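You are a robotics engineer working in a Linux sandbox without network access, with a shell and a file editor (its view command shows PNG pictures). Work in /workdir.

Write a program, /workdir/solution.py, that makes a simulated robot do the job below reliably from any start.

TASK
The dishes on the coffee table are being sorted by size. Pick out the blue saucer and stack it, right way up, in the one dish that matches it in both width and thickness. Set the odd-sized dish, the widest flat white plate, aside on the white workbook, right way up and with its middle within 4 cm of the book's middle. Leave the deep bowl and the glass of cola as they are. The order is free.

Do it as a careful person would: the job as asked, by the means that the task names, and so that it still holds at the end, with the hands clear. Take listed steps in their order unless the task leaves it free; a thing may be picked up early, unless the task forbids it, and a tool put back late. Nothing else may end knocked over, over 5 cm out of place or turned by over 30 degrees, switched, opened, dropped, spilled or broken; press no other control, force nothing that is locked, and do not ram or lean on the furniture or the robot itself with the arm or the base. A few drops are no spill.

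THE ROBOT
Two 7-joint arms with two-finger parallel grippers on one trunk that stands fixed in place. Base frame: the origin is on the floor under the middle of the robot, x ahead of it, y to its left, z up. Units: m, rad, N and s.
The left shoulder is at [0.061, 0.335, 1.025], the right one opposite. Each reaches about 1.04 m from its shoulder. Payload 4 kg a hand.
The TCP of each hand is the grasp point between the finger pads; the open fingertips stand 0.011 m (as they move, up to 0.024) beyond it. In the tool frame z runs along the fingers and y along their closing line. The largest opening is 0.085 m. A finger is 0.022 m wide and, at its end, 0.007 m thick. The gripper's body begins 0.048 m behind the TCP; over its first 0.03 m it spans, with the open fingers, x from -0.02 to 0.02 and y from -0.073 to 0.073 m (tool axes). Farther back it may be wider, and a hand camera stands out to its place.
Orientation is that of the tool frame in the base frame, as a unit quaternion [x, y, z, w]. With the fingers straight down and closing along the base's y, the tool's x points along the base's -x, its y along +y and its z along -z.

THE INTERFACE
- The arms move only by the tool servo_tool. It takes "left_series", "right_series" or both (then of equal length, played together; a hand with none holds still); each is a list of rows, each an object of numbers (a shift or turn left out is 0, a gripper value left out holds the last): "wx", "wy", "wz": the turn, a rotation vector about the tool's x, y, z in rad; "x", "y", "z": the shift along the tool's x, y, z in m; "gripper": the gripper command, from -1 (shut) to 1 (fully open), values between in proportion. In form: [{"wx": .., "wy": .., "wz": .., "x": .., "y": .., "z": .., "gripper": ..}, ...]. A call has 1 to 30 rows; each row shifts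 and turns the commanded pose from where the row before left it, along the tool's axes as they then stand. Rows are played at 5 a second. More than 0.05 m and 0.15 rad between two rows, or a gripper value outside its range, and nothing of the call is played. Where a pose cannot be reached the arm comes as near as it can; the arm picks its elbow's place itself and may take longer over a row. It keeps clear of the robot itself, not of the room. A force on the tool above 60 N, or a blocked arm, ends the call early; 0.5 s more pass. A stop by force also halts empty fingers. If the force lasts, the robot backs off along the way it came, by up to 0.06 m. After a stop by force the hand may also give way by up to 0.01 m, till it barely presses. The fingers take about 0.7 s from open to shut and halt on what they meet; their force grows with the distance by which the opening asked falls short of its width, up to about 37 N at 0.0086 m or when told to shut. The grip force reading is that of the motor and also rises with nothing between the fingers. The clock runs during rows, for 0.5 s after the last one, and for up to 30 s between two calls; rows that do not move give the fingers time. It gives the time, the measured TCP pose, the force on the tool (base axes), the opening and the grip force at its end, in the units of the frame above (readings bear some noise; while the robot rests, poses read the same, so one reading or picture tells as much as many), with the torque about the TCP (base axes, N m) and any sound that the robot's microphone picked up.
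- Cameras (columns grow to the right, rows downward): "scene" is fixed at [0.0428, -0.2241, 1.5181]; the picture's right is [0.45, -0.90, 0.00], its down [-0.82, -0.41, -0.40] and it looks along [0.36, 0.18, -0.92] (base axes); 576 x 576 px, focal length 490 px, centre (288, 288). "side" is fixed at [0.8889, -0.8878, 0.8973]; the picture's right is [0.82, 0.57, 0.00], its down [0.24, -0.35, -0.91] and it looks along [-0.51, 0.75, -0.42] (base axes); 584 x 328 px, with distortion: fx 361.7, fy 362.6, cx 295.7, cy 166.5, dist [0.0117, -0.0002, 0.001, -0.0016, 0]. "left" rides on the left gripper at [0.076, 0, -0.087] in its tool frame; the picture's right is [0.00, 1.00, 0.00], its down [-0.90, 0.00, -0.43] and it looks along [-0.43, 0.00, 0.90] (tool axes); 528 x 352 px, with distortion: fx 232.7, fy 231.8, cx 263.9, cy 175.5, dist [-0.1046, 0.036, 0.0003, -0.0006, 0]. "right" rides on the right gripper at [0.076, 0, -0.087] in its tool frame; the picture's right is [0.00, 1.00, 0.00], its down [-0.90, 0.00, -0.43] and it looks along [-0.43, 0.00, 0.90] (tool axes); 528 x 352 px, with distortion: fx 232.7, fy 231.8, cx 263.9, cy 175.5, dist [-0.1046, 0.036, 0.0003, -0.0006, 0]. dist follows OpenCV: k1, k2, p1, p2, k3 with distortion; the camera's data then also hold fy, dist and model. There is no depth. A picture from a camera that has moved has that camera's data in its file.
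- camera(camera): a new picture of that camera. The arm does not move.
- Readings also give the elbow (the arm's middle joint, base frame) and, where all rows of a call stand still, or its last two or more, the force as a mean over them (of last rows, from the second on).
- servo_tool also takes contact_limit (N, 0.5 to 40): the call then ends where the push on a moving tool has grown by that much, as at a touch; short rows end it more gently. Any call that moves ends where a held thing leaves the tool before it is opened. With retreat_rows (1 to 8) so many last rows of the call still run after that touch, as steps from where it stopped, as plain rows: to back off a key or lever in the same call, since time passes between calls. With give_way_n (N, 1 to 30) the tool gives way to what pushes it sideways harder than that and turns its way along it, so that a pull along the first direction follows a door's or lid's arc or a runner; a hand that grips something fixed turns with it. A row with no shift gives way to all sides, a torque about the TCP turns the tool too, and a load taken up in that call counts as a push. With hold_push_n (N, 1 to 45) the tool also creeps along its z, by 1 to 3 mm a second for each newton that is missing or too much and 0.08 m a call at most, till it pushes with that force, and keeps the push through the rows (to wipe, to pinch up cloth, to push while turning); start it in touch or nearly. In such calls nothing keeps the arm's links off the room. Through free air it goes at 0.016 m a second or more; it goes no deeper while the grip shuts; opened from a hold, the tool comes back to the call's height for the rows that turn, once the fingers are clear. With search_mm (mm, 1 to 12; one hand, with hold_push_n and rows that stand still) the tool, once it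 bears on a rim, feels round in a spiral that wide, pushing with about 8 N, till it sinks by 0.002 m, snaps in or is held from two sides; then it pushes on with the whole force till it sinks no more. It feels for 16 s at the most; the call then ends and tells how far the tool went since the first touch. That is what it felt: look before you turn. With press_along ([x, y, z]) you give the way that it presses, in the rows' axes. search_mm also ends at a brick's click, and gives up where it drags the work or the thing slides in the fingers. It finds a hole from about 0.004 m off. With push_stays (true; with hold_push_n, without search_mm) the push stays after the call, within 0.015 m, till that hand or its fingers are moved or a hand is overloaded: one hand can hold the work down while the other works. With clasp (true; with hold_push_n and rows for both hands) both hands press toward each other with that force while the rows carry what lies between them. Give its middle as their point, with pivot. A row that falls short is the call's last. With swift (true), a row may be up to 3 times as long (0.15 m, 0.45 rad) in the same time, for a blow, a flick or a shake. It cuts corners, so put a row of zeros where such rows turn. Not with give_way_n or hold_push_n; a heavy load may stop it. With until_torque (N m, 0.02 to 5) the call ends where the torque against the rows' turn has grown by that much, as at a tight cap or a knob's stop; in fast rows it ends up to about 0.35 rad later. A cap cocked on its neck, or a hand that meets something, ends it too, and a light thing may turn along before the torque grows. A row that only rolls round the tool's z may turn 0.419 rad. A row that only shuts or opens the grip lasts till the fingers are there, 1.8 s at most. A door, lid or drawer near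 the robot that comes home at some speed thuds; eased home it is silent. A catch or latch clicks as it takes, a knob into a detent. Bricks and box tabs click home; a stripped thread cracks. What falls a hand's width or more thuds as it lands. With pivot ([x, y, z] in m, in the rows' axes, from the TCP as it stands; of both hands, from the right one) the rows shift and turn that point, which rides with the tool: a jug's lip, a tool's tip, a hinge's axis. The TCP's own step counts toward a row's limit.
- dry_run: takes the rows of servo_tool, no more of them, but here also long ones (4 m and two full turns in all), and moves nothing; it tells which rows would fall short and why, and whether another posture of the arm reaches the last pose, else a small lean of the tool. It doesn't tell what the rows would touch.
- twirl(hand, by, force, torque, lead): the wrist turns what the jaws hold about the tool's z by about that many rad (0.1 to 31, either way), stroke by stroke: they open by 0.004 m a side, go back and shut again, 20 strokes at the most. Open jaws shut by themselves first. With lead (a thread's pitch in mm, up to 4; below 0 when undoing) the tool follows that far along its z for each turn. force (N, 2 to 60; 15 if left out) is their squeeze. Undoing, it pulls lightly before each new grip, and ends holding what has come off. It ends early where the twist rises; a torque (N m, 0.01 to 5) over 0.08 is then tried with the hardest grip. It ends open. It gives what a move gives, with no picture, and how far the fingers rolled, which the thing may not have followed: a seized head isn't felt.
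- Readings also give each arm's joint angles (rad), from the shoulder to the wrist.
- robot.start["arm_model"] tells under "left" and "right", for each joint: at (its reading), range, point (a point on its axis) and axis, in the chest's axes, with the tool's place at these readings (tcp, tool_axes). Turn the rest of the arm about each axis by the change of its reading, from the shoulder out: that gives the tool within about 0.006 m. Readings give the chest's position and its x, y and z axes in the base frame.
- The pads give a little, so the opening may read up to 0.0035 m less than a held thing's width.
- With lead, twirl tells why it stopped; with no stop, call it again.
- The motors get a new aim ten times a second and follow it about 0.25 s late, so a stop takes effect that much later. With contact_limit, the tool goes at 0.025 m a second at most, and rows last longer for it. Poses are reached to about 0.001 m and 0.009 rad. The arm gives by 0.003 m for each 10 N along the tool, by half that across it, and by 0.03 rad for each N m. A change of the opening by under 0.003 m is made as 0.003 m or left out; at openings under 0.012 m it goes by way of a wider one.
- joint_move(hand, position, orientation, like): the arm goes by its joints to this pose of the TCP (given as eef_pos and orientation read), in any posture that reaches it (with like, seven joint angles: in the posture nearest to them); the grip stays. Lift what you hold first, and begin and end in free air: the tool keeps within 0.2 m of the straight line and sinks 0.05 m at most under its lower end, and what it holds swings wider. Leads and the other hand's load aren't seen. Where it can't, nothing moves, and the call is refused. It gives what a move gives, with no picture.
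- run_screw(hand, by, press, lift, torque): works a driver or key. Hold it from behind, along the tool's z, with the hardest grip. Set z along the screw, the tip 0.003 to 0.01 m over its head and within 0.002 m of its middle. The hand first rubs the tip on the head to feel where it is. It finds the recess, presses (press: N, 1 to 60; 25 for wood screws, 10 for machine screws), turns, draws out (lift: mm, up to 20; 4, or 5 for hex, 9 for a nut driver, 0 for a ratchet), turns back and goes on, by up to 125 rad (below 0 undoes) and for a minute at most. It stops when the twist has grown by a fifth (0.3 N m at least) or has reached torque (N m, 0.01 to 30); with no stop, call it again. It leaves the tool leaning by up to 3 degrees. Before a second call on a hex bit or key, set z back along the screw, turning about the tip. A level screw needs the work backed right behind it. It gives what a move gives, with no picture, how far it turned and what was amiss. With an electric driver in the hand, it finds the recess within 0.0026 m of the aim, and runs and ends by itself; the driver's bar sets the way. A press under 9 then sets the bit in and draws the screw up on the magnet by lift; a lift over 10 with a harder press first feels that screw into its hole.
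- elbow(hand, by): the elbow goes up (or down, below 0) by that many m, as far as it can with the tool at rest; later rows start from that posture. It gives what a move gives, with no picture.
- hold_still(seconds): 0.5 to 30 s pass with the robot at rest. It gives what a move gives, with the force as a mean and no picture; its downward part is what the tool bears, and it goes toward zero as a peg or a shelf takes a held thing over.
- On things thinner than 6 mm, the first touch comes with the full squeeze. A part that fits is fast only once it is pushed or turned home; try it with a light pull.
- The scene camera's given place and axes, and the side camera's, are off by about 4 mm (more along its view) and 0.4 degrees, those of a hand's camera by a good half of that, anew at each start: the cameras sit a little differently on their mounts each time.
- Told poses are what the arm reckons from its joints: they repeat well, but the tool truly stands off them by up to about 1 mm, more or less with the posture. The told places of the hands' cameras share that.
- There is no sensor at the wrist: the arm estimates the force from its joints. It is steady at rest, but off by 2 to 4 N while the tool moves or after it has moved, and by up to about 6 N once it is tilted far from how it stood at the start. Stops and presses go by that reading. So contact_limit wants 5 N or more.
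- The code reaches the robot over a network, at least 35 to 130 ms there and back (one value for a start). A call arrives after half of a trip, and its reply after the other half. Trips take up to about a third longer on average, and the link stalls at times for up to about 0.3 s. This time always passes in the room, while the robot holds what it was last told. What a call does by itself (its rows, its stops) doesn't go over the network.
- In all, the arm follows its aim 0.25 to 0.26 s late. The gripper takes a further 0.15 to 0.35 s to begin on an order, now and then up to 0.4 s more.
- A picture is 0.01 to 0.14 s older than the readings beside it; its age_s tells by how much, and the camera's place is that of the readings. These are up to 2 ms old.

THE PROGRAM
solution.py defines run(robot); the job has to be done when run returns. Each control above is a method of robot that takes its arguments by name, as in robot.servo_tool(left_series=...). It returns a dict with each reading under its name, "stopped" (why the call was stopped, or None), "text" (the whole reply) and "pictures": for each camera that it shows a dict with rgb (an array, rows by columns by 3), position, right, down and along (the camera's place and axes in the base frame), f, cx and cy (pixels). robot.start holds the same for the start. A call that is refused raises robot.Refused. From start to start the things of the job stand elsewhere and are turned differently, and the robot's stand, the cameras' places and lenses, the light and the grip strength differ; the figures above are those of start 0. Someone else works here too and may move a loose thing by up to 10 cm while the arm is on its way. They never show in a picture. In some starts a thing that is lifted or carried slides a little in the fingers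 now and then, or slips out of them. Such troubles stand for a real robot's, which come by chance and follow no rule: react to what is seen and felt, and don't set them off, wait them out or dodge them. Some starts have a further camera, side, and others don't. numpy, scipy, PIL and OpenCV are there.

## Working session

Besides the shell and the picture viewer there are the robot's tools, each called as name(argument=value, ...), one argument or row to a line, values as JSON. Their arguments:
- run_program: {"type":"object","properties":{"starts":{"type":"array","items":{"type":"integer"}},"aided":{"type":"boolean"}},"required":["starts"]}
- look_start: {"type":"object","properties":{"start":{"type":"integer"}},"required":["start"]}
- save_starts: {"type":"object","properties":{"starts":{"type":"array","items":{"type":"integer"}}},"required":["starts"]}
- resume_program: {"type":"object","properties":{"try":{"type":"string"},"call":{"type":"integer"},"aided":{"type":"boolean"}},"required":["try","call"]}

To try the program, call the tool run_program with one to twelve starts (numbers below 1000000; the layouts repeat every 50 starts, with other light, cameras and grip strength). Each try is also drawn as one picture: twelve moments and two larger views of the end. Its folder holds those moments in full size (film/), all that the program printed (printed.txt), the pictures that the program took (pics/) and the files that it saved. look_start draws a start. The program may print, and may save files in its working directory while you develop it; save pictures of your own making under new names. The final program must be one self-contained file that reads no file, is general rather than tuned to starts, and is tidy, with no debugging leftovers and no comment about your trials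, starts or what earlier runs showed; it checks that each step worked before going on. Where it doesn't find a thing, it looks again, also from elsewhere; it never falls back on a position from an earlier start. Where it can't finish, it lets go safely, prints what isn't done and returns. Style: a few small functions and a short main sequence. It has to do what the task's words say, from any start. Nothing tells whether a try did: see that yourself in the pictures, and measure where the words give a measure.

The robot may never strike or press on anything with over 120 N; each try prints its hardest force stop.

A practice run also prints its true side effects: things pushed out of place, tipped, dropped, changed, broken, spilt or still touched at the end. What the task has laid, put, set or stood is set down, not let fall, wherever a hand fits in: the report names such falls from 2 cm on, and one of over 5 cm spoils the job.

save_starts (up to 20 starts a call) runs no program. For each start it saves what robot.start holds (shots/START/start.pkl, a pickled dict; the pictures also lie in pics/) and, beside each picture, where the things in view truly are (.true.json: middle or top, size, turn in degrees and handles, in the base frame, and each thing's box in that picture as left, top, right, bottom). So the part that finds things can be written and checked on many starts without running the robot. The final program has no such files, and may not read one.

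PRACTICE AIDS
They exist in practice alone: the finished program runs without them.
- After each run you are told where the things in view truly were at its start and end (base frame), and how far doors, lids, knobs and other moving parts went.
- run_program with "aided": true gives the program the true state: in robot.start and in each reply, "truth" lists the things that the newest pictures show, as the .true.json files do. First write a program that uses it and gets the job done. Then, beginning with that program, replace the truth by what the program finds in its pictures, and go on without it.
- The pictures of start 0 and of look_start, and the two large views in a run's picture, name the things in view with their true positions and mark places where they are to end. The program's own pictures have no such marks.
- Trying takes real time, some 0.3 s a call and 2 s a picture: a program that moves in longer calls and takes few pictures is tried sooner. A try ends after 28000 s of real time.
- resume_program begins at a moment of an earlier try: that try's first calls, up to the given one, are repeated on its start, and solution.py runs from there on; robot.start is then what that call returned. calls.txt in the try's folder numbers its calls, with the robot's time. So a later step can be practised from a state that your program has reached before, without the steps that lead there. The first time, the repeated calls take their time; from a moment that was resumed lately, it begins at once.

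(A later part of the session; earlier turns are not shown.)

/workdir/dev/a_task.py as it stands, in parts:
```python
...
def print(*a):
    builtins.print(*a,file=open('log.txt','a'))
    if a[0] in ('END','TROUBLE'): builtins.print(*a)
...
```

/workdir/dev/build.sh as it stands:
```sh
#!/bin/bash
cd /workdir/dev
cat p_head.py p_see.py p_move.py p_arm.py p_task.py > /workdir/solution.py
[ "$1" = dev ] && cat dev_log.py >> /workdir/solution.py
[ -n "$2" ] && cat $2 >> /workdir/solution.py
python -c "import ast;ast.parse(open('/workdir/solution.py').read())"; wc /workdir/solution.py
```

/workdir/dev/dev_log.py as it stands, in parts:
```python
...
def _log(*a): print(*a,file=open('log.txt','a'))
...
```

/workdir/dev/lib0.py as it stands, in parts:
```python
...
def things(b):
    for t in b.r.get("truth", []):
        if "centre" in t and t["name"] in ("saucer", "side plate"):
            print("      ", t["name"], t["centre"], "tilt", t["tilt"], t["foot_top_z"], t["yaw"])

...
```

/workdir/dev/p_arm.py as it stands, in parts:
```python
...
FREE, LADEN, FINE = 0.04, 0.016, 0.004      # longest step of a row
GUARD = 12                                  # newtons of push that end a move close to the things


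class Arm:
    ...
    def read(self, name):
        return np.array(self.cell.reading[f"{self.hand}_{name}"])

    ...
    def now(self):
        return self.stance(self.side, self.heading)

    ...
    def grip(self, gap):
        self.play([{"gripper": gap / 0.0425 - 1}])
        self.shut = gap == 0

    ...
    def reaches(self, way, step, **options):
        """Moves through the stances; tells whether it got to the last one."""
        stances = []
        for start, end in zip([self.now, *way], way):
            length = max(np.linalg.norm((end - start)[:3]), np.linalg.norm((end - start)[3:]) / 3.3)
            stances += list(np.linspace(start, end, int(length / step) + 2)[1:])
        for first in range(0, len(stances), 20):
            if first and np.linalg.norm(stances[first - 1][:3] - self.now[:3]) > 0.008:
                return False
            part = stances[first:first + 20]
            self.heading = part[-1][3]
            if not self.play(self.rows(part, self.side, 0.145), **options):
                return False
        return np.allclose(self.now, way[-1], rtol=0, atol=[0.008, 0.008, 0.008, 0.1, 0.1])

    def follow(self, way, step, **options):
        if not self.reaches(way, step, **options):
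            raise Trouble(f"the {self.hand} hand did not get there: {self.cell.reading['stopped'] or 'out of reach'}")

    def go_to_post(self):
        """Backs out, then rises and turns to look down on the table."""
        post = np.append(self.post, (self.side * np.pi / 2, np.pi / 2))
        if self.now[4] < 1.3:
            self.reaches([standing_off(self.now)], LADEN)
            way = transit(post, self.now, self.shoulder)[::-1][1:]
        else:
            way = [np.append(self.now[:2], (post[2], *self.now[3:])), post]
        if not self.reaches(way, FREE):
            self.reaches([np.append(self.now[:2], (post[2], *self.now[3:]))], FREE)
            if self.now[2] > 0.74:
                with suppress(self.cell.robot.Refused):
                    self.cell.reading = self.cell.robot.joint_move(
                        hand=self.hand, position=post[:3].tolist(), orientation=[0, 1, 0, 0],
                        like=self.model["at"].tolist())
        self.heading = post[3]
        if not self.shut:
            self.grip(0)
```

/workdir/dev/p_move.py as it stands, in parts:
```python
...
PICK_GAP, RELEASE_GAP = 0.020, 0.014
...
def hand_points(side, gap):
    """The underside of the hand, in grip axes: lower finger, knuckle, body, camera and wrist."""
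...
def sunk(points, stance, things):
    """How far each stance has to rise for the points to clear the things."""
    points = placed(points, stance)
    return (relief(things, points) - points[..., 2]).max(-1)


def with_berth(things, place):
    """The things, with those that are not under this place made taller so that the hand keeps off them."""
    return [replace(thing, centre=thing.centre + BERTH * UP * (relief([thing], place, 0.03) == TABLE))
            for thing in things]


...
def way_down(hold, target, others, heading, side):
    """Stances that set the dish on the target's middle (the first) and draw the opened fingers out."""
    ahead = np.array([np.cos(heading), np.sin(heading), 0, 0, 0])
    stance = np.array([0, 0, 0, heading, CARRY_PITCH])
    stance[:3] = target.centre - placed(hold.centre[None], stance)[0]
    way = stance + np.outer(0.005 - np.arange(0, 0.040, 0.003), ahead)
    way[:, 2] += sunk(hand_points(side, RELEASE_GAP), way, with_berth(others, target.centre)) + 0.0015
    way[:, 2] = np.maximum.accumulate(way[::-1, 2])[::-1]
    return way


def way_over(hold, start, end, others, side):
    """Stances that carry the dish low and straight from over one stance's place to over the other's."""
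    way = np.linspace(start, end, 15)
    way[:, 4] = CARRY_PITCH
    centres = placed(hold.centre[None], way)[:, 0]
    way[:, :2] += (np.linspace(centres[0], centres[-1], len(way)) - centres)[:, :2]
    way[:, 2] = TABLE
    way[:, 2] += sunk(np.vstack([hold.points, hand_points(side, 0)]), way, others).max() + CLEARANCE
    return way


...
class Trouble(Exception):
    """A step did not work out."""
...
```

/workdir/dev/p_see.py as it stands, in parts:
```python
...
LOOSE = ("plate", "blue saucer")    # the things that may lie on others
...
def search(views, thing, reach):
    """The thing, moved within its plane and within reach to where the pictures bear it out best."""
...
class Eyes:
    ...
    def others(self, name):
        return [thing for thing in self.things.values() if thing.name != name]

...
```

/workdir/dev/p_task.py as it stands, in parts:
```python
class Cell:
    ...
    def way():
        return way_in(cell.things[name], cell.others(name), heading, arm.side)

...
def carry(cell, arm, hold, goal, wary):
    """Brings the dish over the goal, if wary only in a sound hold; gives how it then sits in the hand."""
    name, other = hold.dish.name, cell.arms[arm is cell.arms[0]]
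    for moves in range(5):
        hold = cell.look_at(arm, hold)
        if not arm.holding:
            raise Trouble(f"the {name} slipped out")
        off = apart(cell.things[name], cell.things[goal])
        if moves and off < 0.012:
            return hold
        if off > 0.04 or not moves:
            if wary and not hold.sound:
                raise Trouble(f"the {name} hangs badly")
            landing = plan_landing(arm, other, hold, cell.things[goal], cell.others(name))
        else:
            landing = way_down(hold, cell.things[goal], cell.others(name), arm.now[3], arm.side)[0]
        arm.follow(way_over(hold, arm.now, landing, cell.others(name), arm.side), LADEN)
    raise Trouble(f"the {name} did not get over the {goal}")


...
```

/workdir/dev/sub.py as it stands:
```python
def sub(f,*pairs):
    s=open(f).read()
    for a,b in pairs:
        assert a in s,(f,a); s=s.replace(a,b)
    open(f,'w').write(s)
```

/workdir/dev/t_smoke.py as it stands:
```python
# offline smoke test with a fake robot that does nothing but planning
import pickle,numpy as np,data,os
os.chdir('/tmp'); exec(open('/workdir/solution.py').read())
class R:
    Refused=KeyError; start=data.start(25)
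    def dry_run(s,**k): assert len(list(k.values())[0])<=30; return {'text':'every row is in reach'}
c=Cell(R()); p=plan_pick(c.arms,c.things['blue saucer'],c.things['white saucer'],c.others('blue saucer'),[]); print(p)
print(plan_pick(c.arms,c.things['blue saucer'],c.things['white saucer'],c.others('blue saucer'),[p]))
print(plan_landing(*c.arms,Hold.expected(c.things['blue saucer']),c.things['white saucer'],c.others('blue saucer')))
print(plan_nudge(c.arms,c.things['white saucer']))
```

```bash
cd /workdir; cat > dev/t_gap.py <<'E'
import glob,re,sys
for d in sorted(sum([glob.glob(f'/workdir/runs/{r}_*') for r in sys.argv[1:]],[])):
    try: L=open(d+'/log.txt').read().split('\n')
    except: continue
    out=[];cur=[]
    for l in L:
        m=re.search(r'rows (G?).* p (\d+) gap ([\d.]+)',l)
        if not m: continue
        g=float(m.group(3))
        if not m.group(1) and int(m.group(2))<40 and g<0.012 and g>0: cur.append(round(g*1e4))
        elif cur: out.append(cur);cur=[]
    print(d.split('/')[-1],out)
E
python dev/t_gap.py 017 020 022 025 026; grep -n -B14 -A6 "out of reach" runs/026_start9/log.txt | head -5; cut -c1-200 runs/026_start9/log.txt | grep -v "^      " | tail -45
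```

```text
017_start10 [[28, 28, 28], [45, 45, 45, 45]]
017_start22 [[19], [40, 40, 35], [48, 48, 40, 35]]
017_start23 [[28, 28, 28, 28], [46, 46, 49]]
017_start24 [[31, 31, 31, 31], [53, 55, 55, 48]]
017_start25 [[32, 32, 32], [41, 48, 48, 32]]
017_start26 [[32, 32, 32, 32], [38, 38, 38, 45]]
017_start27 [[28, 28, 28, 28], [43, 43, 43, 43]]
017_start28 [[33, 33, 26, 26, 23], [50, 50, 40, 43]]
017_start29 [[33, 33, 33, 33], [48, 48, 48, 48]]
017_start60 [[28, 28, 28], [44, 44, 44, 44]]
017_start63 [[29, 29, 29, 29], [41, 41, 41, 43]]
017_start67 [[32, 32, 32, 32], [44, 44, 44, 48]]
020_start12 [[29, 29, 29, 23], [43, 43, 43, 43]]
020_start2 [[27, 20, 20, 20], [41, 41, 41, 41]]
020_start24 [[31, 31, 31, 31], [43, 43, 43, 41]]
020_start25 [[32, 32, 32]]
020_start5 [[29], [29, 22, 22], [40, 43, 43, 47]]
020_start75 [[32, 16, 16]]
022_start0 [[29, 29, 29, 29], [44, 44, 44, 44]]
022_start10 [[31, 31, 31], [45, 45, 45, 45]]
022_start125 [[32], [40], [44, 40, 40, 40]]
022_start19 [[16, 16], [32, 32, 32, 32, 24], [48, 45, 45, 45]]
022_start25 [[32, 32, 32], [48, 48, 48, 48]]
022_start75 [[28, 28, 28], [48, 48, 48, 48]]
025_start17 [[32, 32, 32, 32]]
025_start19 [[32, 32, 29, 29]]
025_start69 [[31, 31, 31, 31]]
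025_start7 [[23, 23, 23, 23]]
025_start75 [[28, 24, 24]]
025_start8 [[29, 29, 29, 29]]
026_start1 [[28, 24], [36, 36, 36], [48, 48, 48], [44, 40, 44]]
026_start11 [[23, 20], [36, 36, 36], [40, 40, 40], [48, 48, 48]]
026_start13 [[28, 28], [37, 37, 37], [39, 39, 39], [44, 44, 44]]
026_start14 [[29, 29], [24, 24, 24], [41, 41], [43, 43, 43, 48]]
026_start3 [[31, 31], [39, 39, 39], [43, 43], [39, 39, 39, 39, 39]]
026_start6 [[29, 29], [43, 43, 43, 43], [43, 43], [40, 40, 40, 43]]
026_start69 [[31, 28, 25], [47, 47], [43, 43, 40, 40]]
026_start9 [[31, 31], [43, 40, 40], [37], [47, 47], [43, 43, 43]]
   115.4 left 4 rows   at [ 0.45   -0.2095  0.5231] h -45 p 31 gap 0.0139 f [ 2. -2. -0.]  
   120.7 left 20 rows   at [0.5552 0.2816 0.8492] h -90 p 90 gap 0.0139 f [ 1. -1. -1.]  
   121.9 left 1 rows G  at [0.5548 0.2826 0.8492] h -90 p 90 gap 0.0 f [ 1. -1. -1.]  
LOOK 7 t=122 held=None
DRY left -1 30 [-90. -72. -60.] True
PLAN plate ('left', -1, -75)
   128.2 left 1 rows G  at [0.5548 0.2825 0.8492] h -90 p 90 gap 0.0201 f [ 1. -1. -0.]  
   132.9 left 20 rows   at [ 0.5199 -0.1735  0.5758] h -75 p 48 gap 0.0201 f [ 1. -1.  0.]  
LOOK 8 t=133 held=None
   138.5 left 13 rows  {'contact_limit': 12} at [ 0.528  -0.1918  0.5306] h -75 p 48 gap 0.0201 f [ 2. -1.  0.]  
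   143.1 left 20 rows  {'contact_limit': 12} at [ 0.5389 -0.2312  0.4922] h -75 p 48 gap 0.0201 f [-0. -0. -0.]  
   145.1 left 7 rows  {'contact_limit': 12} at [ 0.5415 -0.2445  0.4915] h -75 p 48 gap 0.0201 f [1. 0. 1.]   [plate [ 0.565 -0.335  0.474] tilt 0]
   146.4 left 1 rows G  at [ 0.5437 -0.2466  0.4979] h -76 p 46 gap 0.0084 f [-1.  1.  5.]   [plate [ 0.567 -0.34   0.477] tilt 4]
   149.8 left 14 rows   at [ 0.5421 -0.2447  0.5165] h -75 p 33 gap 0.0047 f [ 1.  1. -3.]   [plate [ 0.566 -0.342  0.488] tilt 10]
   152.1 left 9 rows  {'contact_limit': 12} at [ 0.5441 -0.2488  0.4935] h -75 p 30 gap 0.0047 f [ 0. -2.  2.]   [plate [ 0.569 -0.348  0.477] tilt 3]
   153.6 left 1 rows G  at [ 0.5439 -0.2487  0.493 ] h -75 p 31 gap 0.0139 f [ 1.  1. -0.]   [plate [ 0.569 -0.348  0.474] tilt 0]
   157.3 left 16 rows   at [ 0.534  -0.2136  0.4818] h -75 p 31 gap 0.0143 f [ 2. -2.  4.]   [plate [ 0.562 -0.325  0.48 ] tilt 7]
   158.9 left 4 rows   at [ 0.5278 -0.193   0.5248] h -75 p 31 gap 0.0139 f [-1.  0.  0.]   [plate [ 0.561 -0.322  0.474] tilt 0]
   163.6 left 20 rows   at [0.5531 0.2824 0.8501] h -90 p 90 gap 0.0139 f [2. 0. 0.]  
   164.8 left 1 rows G  at [0.5533 0.2818 0.8491] h -90 p 90 gap 0.0 f [2. 0. 0.]  
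LOOK 9 t=165 held=None
DRY left -1 30 [-90. -60. -60.] True
PLAN plate ('left', -1, -60)
   171.6 left 1 rows G  at [0.5534 0.2818 0.8491] h -90 p 90 gap 0.0201 f [2. 0. 0.]  
   176.3 left 20 rows   at [ 0.4807 -0.1836  0.5746] h -60 p 48 gap 0.0201 f [ 1. -1. -0.]  
LOOK 10 t=176 held=None
   181.9 left 13 rows  {'contact_limit': 12} at [ 0.4923 -0.2015  0.532 ] h -60 p 48 gap 0.0201 f [-0. -1. -1.]  
   186.5 left 20 rows  {'contact_limit': 12} at [ 0.5123 -0.2351  0.4931] h -60 p 48 gap 0.0201 f [ 1. -1.  0.]  
   188.7 left 8 rows  {'contact_limit': 12} at [ 0.5199 -0.248   0.4923] h -60 p 48 gap 0.0201 f [ 1.  0. -1.]   [plate [ 0.566 -0.329  0.474] tilt 0]
   190.0 left 1 rows G  at [ 0.5226 -0.2509  0.4985] h -60 p 46 gap 0.0077 f [-1. -1.  4.]   [plate [ 0.571 -0.335  0.477] tilt 4]
   193.5 left 14 rows   at [ 0.52   -0.2484  0.5177] h -60 p 34 gap 0.0043 f [ 2. -1. -4.]   [plate [ 0.57  -0.334  0.491] tilt 10]
LOOK 11 t=194 held=plate
DRY left -1 18 [-60. -60. -60.] True
   200.1 left 15 rows   at [ 0.5331 -0.3019  0.5209] h -60 p 31 gap 0.0043 f [ 0.  1. -1.]   [plate [ 0.584 -0.389  0.499] tilt 7]
LOOK 12 t=200 held=plate
   205.4 left 9 rows  {'contact_limit': 12} at [ 0.5329 -0.3002  0.4888] h -60 p 30 gap 0.0043 f [ 0.  0. -0.]   [plate [ 0.585 -0.387  0.475] tilt 1]
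   206.6 left 1 rows G  at [ 0.533  -0.3002  0.4889] h -60 p 31 gap 0.0139 f [ 2. -1.  0.]  
   209.8 left 13 rows   at [ 0.5132 -0.2659  0.4914] h -60 p 31 gap 0.0139 f [ 1. -2. -1.]  
   211.2 left 4 rows   at [ 0.5029 -0.2487  0.5371] h -60 p 31 gap 0.0139 f [ 1. -1.  0.]  
   216.2 left 20 rows   at [0.5563 0.2827 0.8494] h -90 p 90 gap 0.0139 f [ 2. -0. -0.]  
   217.3 left 1 rows G  at [0.5561 0.2816 0.8496] h -90 p 90 gap 0.0 f [ 1. -0.  0.]  
LOOK 13 t=217 held=None
   221.8 left 5 rows   at [0.6157 0.4002 0.8205] h -90 p 90 gap 0.0 f [ 0.  0. -1.]  
   223.3 right 5 rows   at [ 0.6141 -0.4994  0.8194] h 90 p 90 gap 0.0 f [ 0.  1. -1.]  
LOOK 14 t=223 held=None
```

```bash
cd /workdir/dev; cat sub.py; python - <<'E'
from sub import sub
sub('p_move.py',
 ('''    way[:, 2] += sunk(hand_points(side, RELEASE_GAP), way, with_berth(others, target.centre)) + 0.0015
    way[:, 2] = np.maximum.accumulate(way[::-1, 2])[::-1]
''','''    way[:, 2] += sunk(hand_points(side, RELEASE_GAP), way, with_berth(others, target.centre)).max() + 0.0015
'''),
 ('def way_over(hold, start, end, others, side):','def way_over(hold, start, end, others, side, count=15):'),
 ('way = np.linspace(start, end, 15)','way = np.linspace(start, end, count)'))
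sub('p_arm.py',
 ('''GUARD = 12                                  # newtons of push that end a move close to the things
''','''GUARD = 12                                  # newtons of push that end a move close to the things
LEG, GIVE = 0.025, 0.001                    # how far a dish is carried between two checks; change of gap that halts it
'''),
 ('atol=[0.008, 0.008, 0.008, 0.1, 0.1]','atol=[0.012, 0.012, 0.012, 0.1, 0.1]'),
 ('''    def go_to_post(self):''','''    def bear(self, way):
        """Carries a dish from stance to stance, and halts as soon as it gives in the fingers."""
        gap = self.read("finger_gap")
        for stance in way:
            self.follow([stance], LADEN)
            if abs(self.read("finger_gap") - gap) > GIVE:
                return

    def go_to_post(self):'''))
sub('p_task.py',
 ('for moves in range(5):','for moves in range(9):'),
 ('''        arm.follow(way_over(hold, arm.now, landing, cell.others(name), arm.side), LADEN)
''','''        legs = int(np.hypot(off, 0.1 * (landing[3] - arm.now[3])) / LEG) + 1
        arm.bear(way_over(hold, arm.now, landing, cell.others(name), arm.side, legs + 1))
'''))
E
cat > inj_drop.py <<'E'

_bear=Arm.bear; _D=set()
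def _f(self,way):
    name=min(LOOSE,key=lambda n:-self.cell.things[n].centre[2])
    if name not in _D and len(way)>6:
        _D.add(name); rng=np.random.default_rng(int(abs(way[0][0])*1e6)+SEED); k=rng.integers(2,len(way)-1)
        _log('INJECT drop',name,k/len(way))
        self.follow(way[:k+1],LADEN); self.grip(0.03); self.reaches([self.now-[.035*np.cos(self.now[3]),.035*np.sin(self.now[3]),0,0,0]],FREE); self.grip(0)
        raise Trouble('injected drop')
    _bear(self,way)
Arm.bear=_f
SEED=0
E
./build.sh dev; python t_smoke.py | tail -8
```

```text
def sub(f,*pairs):
    s=open(f).read()
    for a,b in pairs:
        assert a in s,(f,a); s=s.replace(a,b)
    open(f,'w').write(s)
  944  5671 46624 /workdir/solution.py
(<__main__.Arm object at 0x7f82a59ee490>, 1, np.float64(1.5707963267948966))
(<__main__.Arm object at 0x7f82a59ee490>, 1, np.float64(1.5707963267948966))
[0.35858258 0.12257144 0.49902719 1.04719755 0.54105207]
(<__main__.Arm object at 0x7f82a5e87620>, array([0.39393586, 0.18380512, 0.48299311, 1.57079633, 1.57079633]))
```

run_program(
  starts=[3,25,22,19,125,5,75,28],
  aided=true,
)

```text
start 3: the program ran to its end; ended at 142 s after 92 calls; force stops 0; side effects: none; picture: runs/029_start3/film.png
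truly, at the start (base frame, m): saucer middle [0.377, -0.03, 0.466], turned -90.0 degrees; saucer top [0.349, 0.307, 0.456], turned 149.0 degrees; side plate middle [0.377, -0.03, 0.46], turned -90.0 degrees; workbook middle [0.543, -0.367, 0.457], turned 120.0 degrees; cereal bowl middle [0.597, 0.13, 0.484], turned -90.0 degrees; glass middle [0.638, 0.371, 0.515], turned -90.0 degrees; saucer middle [0.349, 0.307, 0.46], turned 149.0 degrees; coffee table middle [0.465, -0.02, 0.225], turned -92.0 degrees
truly, at the end (base frame, m): saucer middle [0.349, 0.307, 0.466], turned -91.0 degrees; saucer top [0.349, 0.307, 0.456], turned 149.0 degrees; side plate middle [0.543, -0.37, 0.474], turned -103.0 degrees; workbook middle [0.543, -0.367, 0.457], turned 120.0 degrees; saucer middle [0.349, 0.307, 0.46], turned 149.0 degrees; glass middle [0.638, 0.371, 0.515], turned -90.0 degrees; cereal bowl middle [0.597, 0.13, 0.484], turned -90.0 degrees

start 25: the program ran to its end; ended at 149 s after 90 calls; force stops 0; side effects: none; picture: runs/029_start25/film.png
truly, at the start (base frame, m): saucer middle [0.372, -0.03, 0.466], turned -90.0 degrees; saucer top [0.395, 0.184, 0.456], turned -161.0 degrees; side plate middle [0.372, -0.03, 0.46], turned -90.0 degrees; workbook middle [0.461, -0.385, 0.457], turned 176.0 degrees; cereal bowl middle [0.592, 0.13, 0.484], turned -90.0 degrees; saucer middle [0.395, 0.184, 0.46], turned -161.0 degrees; coffee table middle [0.46, -0.02, 0.225], turned -92.0 degrees; glass middle [0.633, 0.371, 0.515], turned -90.0 degrees
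truly, at the end (base frame, m): saucer middle [0.395, 0.179, 0.466], turned -89.0 degrees; saucer top [0.395, 0.184, 0.456], turned -161.0 degrees; side plate middle [0.466, -0.383, 0.474], turned -150.0 degrees; workbook middle [0.461, -0.385, 0.457], turned 176.0 degrees; glass middle [0.633, 0.371, 0.515], turned -90.0 degrees; saucer middle [0.395, 0.184, 0.46], turned -161.0 degrees; cereal bowl middle [0.592, 0.13, 0.484], turned -90.0 degrees

start 22: the program ran to its end; ended at 147 s after 94 calls; force stops 0; side effects: none; picture: runs/029_start22/film.png
truly, at the start (base frame, m): saucer middle [0.5, 0.208, 0.466], turned -90.0 degrees; saucer top [0.492, 0.591, 0.456], turned -121.0 degrees; side plate middle [0.5, 0.208, 0.46], turned -90.0 degrees; workbook middle [0.598, -0.124, 0.457], turned -134.0 degrees; saucer middle [0.492, 0.591, 0.46], turned -121.0 degrees; cereal bowl middle [0.72, 0.368, 0.484], turned -90.0 degrees; coffee table middle [0.588, 0.218, 0.225], turned -92.0 degrees
truly, at the end (base frame, m): saucer middle [0.492, 0.591, 0.466], turned -60.0 degrees; saucer top [0.492, 0.591, 0.456], turned -120.0 degrees; side plate middle [0.598, -0.128, 0.474], turned -90.0 degrees; workbook middle [0.598, -0.124, 0.457], turned -134.0 degrees; saucer middle [0.492, 0.591, 0.46], turned -120.0 degrees; cereal bowl middle [0.72, 0.368, 0.484], turned -90.0 degrees

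start 19: the program ran to its end; ended at 196 s after 123 calls; force stops 0; side effects: none; picture: runs/029_start19/film.png
truly, at the start (base frame, m): saucer middle [0.338, -0.03, 0.466], turned -90.0 degrees; saucer top [0.298, 0.359, 0.456], turned 1.0 degrees; side plate middle [0.338, -0.03, 0.46], turned -90.0 degrees; workbook middle [0.388, -0.372, 0.457], turned 25.0 degrees; glass middle [0.599, 0.371, 0.515], turned -90.0 degrees; cereal bowl middle [0.558, 0.13, 0.484], turned -90.0 degrees; saucer middle [0.298, 0.359, 0.46], turned 1.0 degrees; coffee table middle [0.426, -0.02, 0.225], turned -92.0 degrees
truly, at the end (base frame, m): saucer middle [0.299, 0.361, 0.466], turned 111.0 degrees; saucer top [0.298, 0.359, 0.456], turned 1.0 degrees; side plate middle [0.386, -0.375, 0.474], turned -102.0 degrees; workbook middle [0.388, -0.372, 0.457], turned 25.0 degrees; glass middle [0.599, 0.371, 0.515], turned -90.0 degrees; saucer middle [0.298, 0.359, 0.46], turned 1.0 degrees; cereal bowl middle [0.558, 0.13, 0.484], turned -90.0 degrees
Trouble: the blue saucer hangs badly.

start 125: the program ran to its end; ended at 145 s after 91 calls; force stops 0; side effects: none; picture: runs/029_start125/film.png
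truly, at the start (base frame, m): saucer middle [0.372, -0.03, 0.466], turned -90.0 degrees; saucer top [0.395, 0.184, 0.456], turned -161.0 degrees; side plate middle [0.372, -0.03, 0.46], turned -90.0 degrees; workbook middle [0.461, -0.385, 0.457], turned 176.0 degrees; cereal bowl middle [0.592, 0.13, 0.484], turned -90.0 degrees; saucer middle [0.395, 0.184, 0.46], turned -161.0 degrees; glass middle [0.633, 0.371, 0.515], turned -90.0 degrees; coffee table middle [0.46, -0.02, 0.225], turned -92.0 degrees
truly, at the end (base frame, m): saucer middle [0.395, 0.181, 0.466], turned -90.0 degrees; saucer top [0.395, 0.184, 0.456], turned -161.0 degrees; side plate middle [0.464, -0.383, 0.474], turned -154.0 degrees; workbook middle [0.461, -0.385, 0.457], turned 176.0 degrees; glass middle [0.633, 0.371, 0.515], turned -90.0 degrees; saucer middle [0.395, 0.184, 0.46], turned -161.0 degrees; cereal bowl middle [0.592, 0.13, 0.484], turned -90.0 degrees

start 5: the program ran to its end; ended at 143 s after 93 calls; force stops 0; side effects: none; picture: runs/029_start5/film.png
truly, at the start (base frame, m): saucer middle [0.561, -0.03, 0.466], turned -90.0 degrees; saucer top [0.586, 0.364, 0.456], turned -179.0 degrees; side plate middle [0.561, -0.03, 0.46], turned -90.0 degrees; workbook middle [0.665, -0.328, 0.457], turned 68.0 degrees; saucer middle [0.586, 0.364, 0.46], turned -179.0 degrees; cereal bowl middle [0.781, 0.13, 0.484], turned -90.0 degrees; coffee table middle [0.649, -0.02, 0.225], turned -92.0 degrees; glass middle [0.822, 0.371, 0.515], turned -90.0 degrees
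truly, at the end (base frame, m): saucer middle [0.586, 0.365, 0.466], turned -90.0 degrees; saucer top [0.586, 0.364, 0.456], turned -179.0 degrees; side plate middle [0.668, -0.331, 0.474], turned -75.0 degrees; workbook middle [0.665, -0.328, 0.457], turned 68.0 degrees; saucer middle [0.586, 0.364, 0.46], turned -179.0 degrees; glass middle [0.822, 0.371, 0.515], turned -90.0 degrees

start 75: the program ran to its end; ended at 220 s after 128 calls; force stops 0; side effects: none; picture: runs/029_start75/film.png
truly, at the start (base frame, m): saucer middle [0.372, -0.03, 0.466], turned -90.0 degrees; saucer top [0.395, 0.184, 0.456], turned -161.0 degrees; side plate middle [0.372, -0.03, 0.46], turned -90.0 degrees; workbook middle [0.461, -0.385, 0.457], turned 176.0 degrees; cereal bowl middle [0.592, 0.13, 0.484], turned -90.0 degrees; saucer middle [0.395, 0.184, 0.46], turned -161.0 degrees; coffee table middle [0.46, -0.02, 0.225], turned -92.0 degrees; glass middle [0.633, 0.371, 0.515], turned -90.0 degrees
truly, at the end (base frame, m): saucer middle [0.397, 0.184, 0.466], turned -77.0 degrees; saucer top [0.395, 0.184, 0.456], turned -161.0 degrees; side plate middle [0.467, -0.384, 0.474], turned -154.0 degrees; workbook middle [0.461, -0.385, 0.457], turned 176.0 degrees; glass middle [0.633, 0.371, 0.515], turned -90.0 degrees; saucer middle [0.395, 0.184, 0.46], turned -161.0 degrees; cereal bowl middle [0.592, 0.13, 0.484], turned -90.0 degrees
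Trouble: the right hand did not get there: stopped in row 2 (right hand): the arm was blocked (arm near the robot's body); the commanded pose is now the measured one.

start 28: the program ran to its end; ended at 263 s after 153 calls; force stops 0; side effects: none; picture: runs/029_start28/film.png
truly, at the start (base frame, m): saucer middle [0.55, -0.079, 0.466], turned -90.0 degrees; saucer top [0.642, 0.269, 0.456], turned -66.0 degrees; side plate middle [0.55, -0.079, 0.46], turned -90.0 degrees; workbook middle [0.671, -0.346, 0.457], turned 174.0 degrees; saucer middle [0.642, 0.269, 0.46], turned -66.0 degrees; cereal bowl middle [0.77, 0.081, 0.484], turned -90.0 degrees; glass middle [0.811, 0.322, 0.515], turned -90.0 degrees; coffee table middle [0.638, -0.069, 0.225], turned -92.0 degrees
truly, at the end (base frame, m): saucer middle [0.64, 0.269, 0.466], turned -89.0 degrees; saucer top [0.642, 0.269, 0.456], turned -67.0 degrees; side plate middle [0.674, -0.349, 0.474], turned -81.0 degrees; workbook middle [0.671, -0.346, 0.457], turned 174.0 degrees; saucer middle [0.642, 0.269, 0.46], turned -67.0 degrees; glass middle [0.811, 0.322, 0.515], turned -90.0 degrees
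Trouble: the plate hangs badly.
Trouble: the plate hangs badly.
```

```bash
cd /workdir; cut -c1-210 runs/029_start75/log.txt | grep -v "^      \(bowl\|white\|blue\|workbook\)" | sed -n '/PLAN plate/,$p' | head -90
```

```text
PLAN plate ('right', -1, 75)
    95.7 right 1 rows G  at [ 0.4203 -0.347   0.8517] h -90 p 90 gap 0.02 f [-1.  0. -4.]  
   100.3 right 20 rows   at [ 0.4707 -0.2093  0.7178] h 48 p 90 gap 0.02 f [-2.  0. -2.]  
   103.4 right 12 rows   at [ 0.3309 -0.1826  0.5615] h 75 p 48 gap 0.02 f [ 0. -0. -4.]  
LOOK 6 t=103 held=None
      plate        2.35 [ 0.372  -0.0293  0.46  ] tilt 0  err [0.  0.7 0. ] true tilt 0
   109.5 right 13 rows  {'contact_limit': 12} at [ 0.3365 -0.1634  0.5161] h 75 p 48 gap 0.02 f [-0.  0. -4.]  
   114.2 right 20 rows  {'contact_limit': 12} at [ 0.3466 -0.1247  0.4802] h 75 p 48 gap 0.02 f [-1. -1. -4.]  
   116.3 right 7 rows  {'contact_limit': 12} at [ 0.3495 -0.1114  0.4787] h 75 p 48 gap 0.02 f [-1. -0. -6.]   [plate [ 0.375 -0.021  0.46 ] tilt 0]
   117.7 right 1 rows G  at [ 0.3505 -0.1108  0.4811] h 75 p 47 gap 0.0084 f [-4. -1. -3.]   [plate [ 0.376 -0.017  0.462] tilt 2]
   121.3 right 14 rows   at [ 0.3505 -0.1109  0.5082] h 75 p 32 gap 0.0044 f [-3. -2. -7.]   [plate [ 0.377 -0.015  0.483] tilt 9]
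LOOK 7 t=121 held=plate
      plate        2.12 [ 0.3772 -0.0139  0.4831] tilt 9  err [0.2 1.1 0.1] true tilt 9
DRY right -1 18 [75. 46. 30.] True
   125.1 right 1 rows   at [ 0.3504 -0.1111  0.523 ] h 75 p 31 gap 0.0044 f [-2.  1. -8.]   [plate [ 0.377 -0.015  0.5  ] tilt 8]
   126.1 right 2 rows   at [ 0.3512 -0.1318  0.5233] h 72 p 31 gap 0.0044 f [-1.  3. -7.]   [plate [ 0.383 -0.037  0.5  ] tilt 8]
   127.3 right 2 rows   at [ 0.3509 -0.1539  0.523 ] h 69 p 31 gap 0.0044 f [-3.  1. -8.]   [plate [ 0.388 -0.061  0.5  ] tilt 7]
   128.5 right 2 rows   at [ 0.3529 -0.1755  0.5231] h 67 p 31 gap 0.0044 f [-2.  1. -8.]   [plate [ 0.394 -0.084  0.5  ] tilt 8]
   129.5 right 2 rows   at [ 0.3529 -0.1964  0.5224] h 64 p 31 gap 0.0044 f [-2.  1. -8.]   [plate [ 0.398 -0.107  0.499] tilt 8]
   130.5 right 2 rows   at [ 0.3544 -0.217   0.5232] h 61 p 31 gap 0.0044 f [-2.  1. -7.]   [plate [ 0.405 -0.13   0.5  ] tilt 7]
   131.5 right 2 rows   at [ 0.3547 -0.2371  0.5225] h 58 p 31 gap 0.0044 f [-3.  3. -9.]   [plate [ 0.409 -0.153  0.499] tilt 8]
   133.1 right 2 rows   at [ 0.3569 -0.2583  0.5229] h 55 p 31 gap 0.0044 f [-2.  1. -7.]   [plate [ 0.415 -0.176  0.5  ] tilt 7]
   137.3 right 2 rows   at [ 0.3574 -0.2766  0.5236] h 53 p 31 gap 0.004 f [-2. -0. -8.]   [plate [ 0.421 -0.199  0.501] tilt 7]
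   139.3 right 2 rows   at [ 0.3592 -0.2977  0.5227] h 50 p 31 gap 0.004 f [-2.  3. -8.]   [plate [ 0.426 -0.223  0.5  ] tilt 7]
   140.8 right 2 rows   at [ 0.3607 -0.318   0.5231] h 47 p 31 gap 0.004 f [-1. -0. -8.] stopped in row 2 (right hand): the arm was blocked (arm near the robot's body); the commanded pose is now the measured on
   141.9 right 9 rows  {'contact_limit': 12} at [ 0.3601 -0.3188  0.5225] h 47 p 31 gap 0.004 f [-1. -0. -9.] stopped in row 1 (right hand): the arm was blocked (arm near the robot's body); the commanded pose i
   143.9 right 1 rows G  at [ 0.3598 -0.3203  0.5214] h 47 p 31 gap 0.014 f [-2.  1. -6.]   [plate [ 0.431 -0.249  0.475] tilt 17]
   147.3 right 14 rows   at [ 0.3353 -0.3459  0.5224] h 47 p 31 gap 0.014 f [ 0.  1. -3.]   [plate [ 0.428 -0.249  0.469] tilt 11]
   148.7 right 4 rows   at [ 0.3212 -0.361   0.5673] h 47 p 31 gap 0.014 f [-1. -2. -7.]  
   154.6 right 20 rows   at [ 0.4496 -0.3526  0.7703] h -22 p 90 gap 0.014 f [-2. -1. -3.]  
   157.7 right 12 rows   at [ 0.4206 -0.3471  0.8508] h -90 p 90 gap 0.014 f [-2.  0. -3.]  
   158.9 right 1 rows G  at [ 0.4205 -0.3471  0.8506] h -90 p 90 gap 0.0 f [-2.  0. -3.]  
LOOK 8 t=159 held=None
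      plate        2.19 [ 0.4277 -0.2482  0.4695] tilt 8  err [-0.3  0.8  0.5] true tilt 11
DRY right -1 30 [-90.  54.  30.] True
PLAN plate ('right', -1, 60)
   164.5 right 1 rows G  at [ 0.4206 -0.3471  0.8506] h -90 p 90 gap 0.02 f [-2.  0. -3.]  
   169.1 right 20 rows   at [ 0.4698 -0.378   0.7173] h 35 p 90 gap 0.02 f [-2.  1. -1.]  
   172.2 right 12 rows   at [ 0.3495 -0.3838  0.5818] h 60 p 48 gap 0.02 f [-0.  1. -4.]  
LOOK 9 t=172 held=None
      plate        1.85 [ 0.4278 -0.2481  0.4694] tilt 8  err [-0.2  0.9  0.4] true tilt 11
   178.1 right 13 rows  {'contact_limit': 12} at [ 0.3583 -0.3646  0.5369] h 60 p 48 gap 0.02 f [-2. -1. -3.]  
   182.7 right 20 rows  {'contact_limit': 12} at [ 0.3786 -0.3321  0.5024] h 60 p 48 gap 0.02 f [-2.  0. -5.]  
   184.6 right 6 rows  {'contact_limit': 12} at [ 0.3848 -0.3216  0.5013] h 60 p 48 gap 0.02 f [-2. -2. -5.]   [plate [ 0.431 -0.245  0.469] tilt 10]
   186.0 right 1 rows G  at [ 0.3844 -0.3211  0.5018] h 60 p 48 gap 0.006 f [-2. -1. -3.]   [plate [ 0.434 -0.241  0.47 ] tilt 12]
   189.6 right 15 rows   at [ 0.3854 -0.3214  0.5114] h 60 p 32 gap 0.0048 f [-1. -1. -9.]   [plate [ 0.437 -0.237  0.487] tilt 9]
LOOK 10 t=190 held=plate
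      plate        1.42 [ 0.4366 -0.2364  0.487 ] tilt 9  err [-0.4  0.6  0. ] true tilt 9
DRY right -1 18 [60. 41. 30.] True
   193.3 right 1 rows   at [ 0.3846 -0.3213  0.5251] h 60 p 31 gap 0.0048 f [ -2.  -2. -10.]   [plate [ 0.436 -0.237  0.503] tilt 8]
   194.4 right 2 rows   at [ 0.3838 -0.3389  0.5227] h 56 p 31 gap 0.0048 f [-0.  2. -6.]   [plate [ 0.442 -0.259  0.501] tilt 8]
   195.5 right 2 rows   at [ 0.3809 -0.3557  0.5231] h 51 p 31 gap 0.0048 f [-3. -1. -8.]   [plate [ 0.445 -0.281  0.5  ] tilt 8]
   196.5 right 2 rows   at [ 0.38   -0.3705  0.5231] h 47 p 31 gap 0.0048 f [-2. -0. -7.]   [plate [ 0.45  -0.3    0.501] tilt 7]
   197.5 right 2 rows   at [ 0.3786 -0.3866  0.5231] h 43 p 31 gap 0.0048 f [-1. -0. -7.]   [plate [ 0.452 -0.321  0.5  ] tilt 8]
   198.5 right 2 rows   at [ 0.3784 -0.4022  0.5239] h 39 p 31 gap 0.0048 f [-2.  0. -9.]   [plate [ 0.457 -0.343  0.501] tilt 8]
   199.6 right 2 rows   at [ 0.3771 -0.418   0.5233] h 34 p 31 gap 0.0048 f [-2.  0. -9.]   [plate [ 0.461 -0.365  0.501] tilt 8]
   200.6 right 2 rows   at [ 0.3788 -0.4314  0.5235] h 30 p 31 gap 0.0048 f [-2.  1. -6.]   [plate [ 0.466 -0.384  0.501] tilt 8]
LOOK 11 t=201 held=plate
      plate        0.83 [ 0.4647 -0.3834  0.5014] tilt 8  err [-1.3  0.6  0.4] true tilt 8
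   205.6 right 10 rows  {'contact_limit': 12} at [ 0.3789 -0.4311  0.4915] h 30 p 30 gap 0.0052 f [-2. -3. -2.]   [plate [ 0.467 -0.384  0.476] tilt 3]
   206.8 right 1 rows G  at [ 0.3791 -0.4305  0.4904] h 30 p 31 gap 0.014 f [-1. -2. -4.]   [plate [ 0.467 -0.384  0.474] tilt 0]
   210.0 right 13 rows   at [ 0.3449 -0.4519  0.4925] h 30 p 31 gap 0.014 f [ 1. -1. -6.]  
   211.5 right 4 rows   at [ 0.3279 -0.461   0.5383] h 30 p 31 gap 0.014 f [-2. -0. -6.]  
   216.6 right 20 rows   at [ 0.4388 -0.386   0.7967] h -50 p 90 gap 0.014 f [-1. -1. -2.]  
   218.4 right 6 rows   at [ 0.4196 -0.347   0.85  ] h -90 p 90 gap 0.014 f [-0.  1. -3.]  
   219.6 right 1 rows G  at [ 0.4199 -0.347   0.8504] h -90 p 90 gap 0.0 f [-1. -0. -3.]  
LOOK 12 t=220 held=None
      plate        1.31 [ 0.4662 -0.3837  0.474 ] tilt 0  err [-0.8  0.3  0. ] true tilt 0
```

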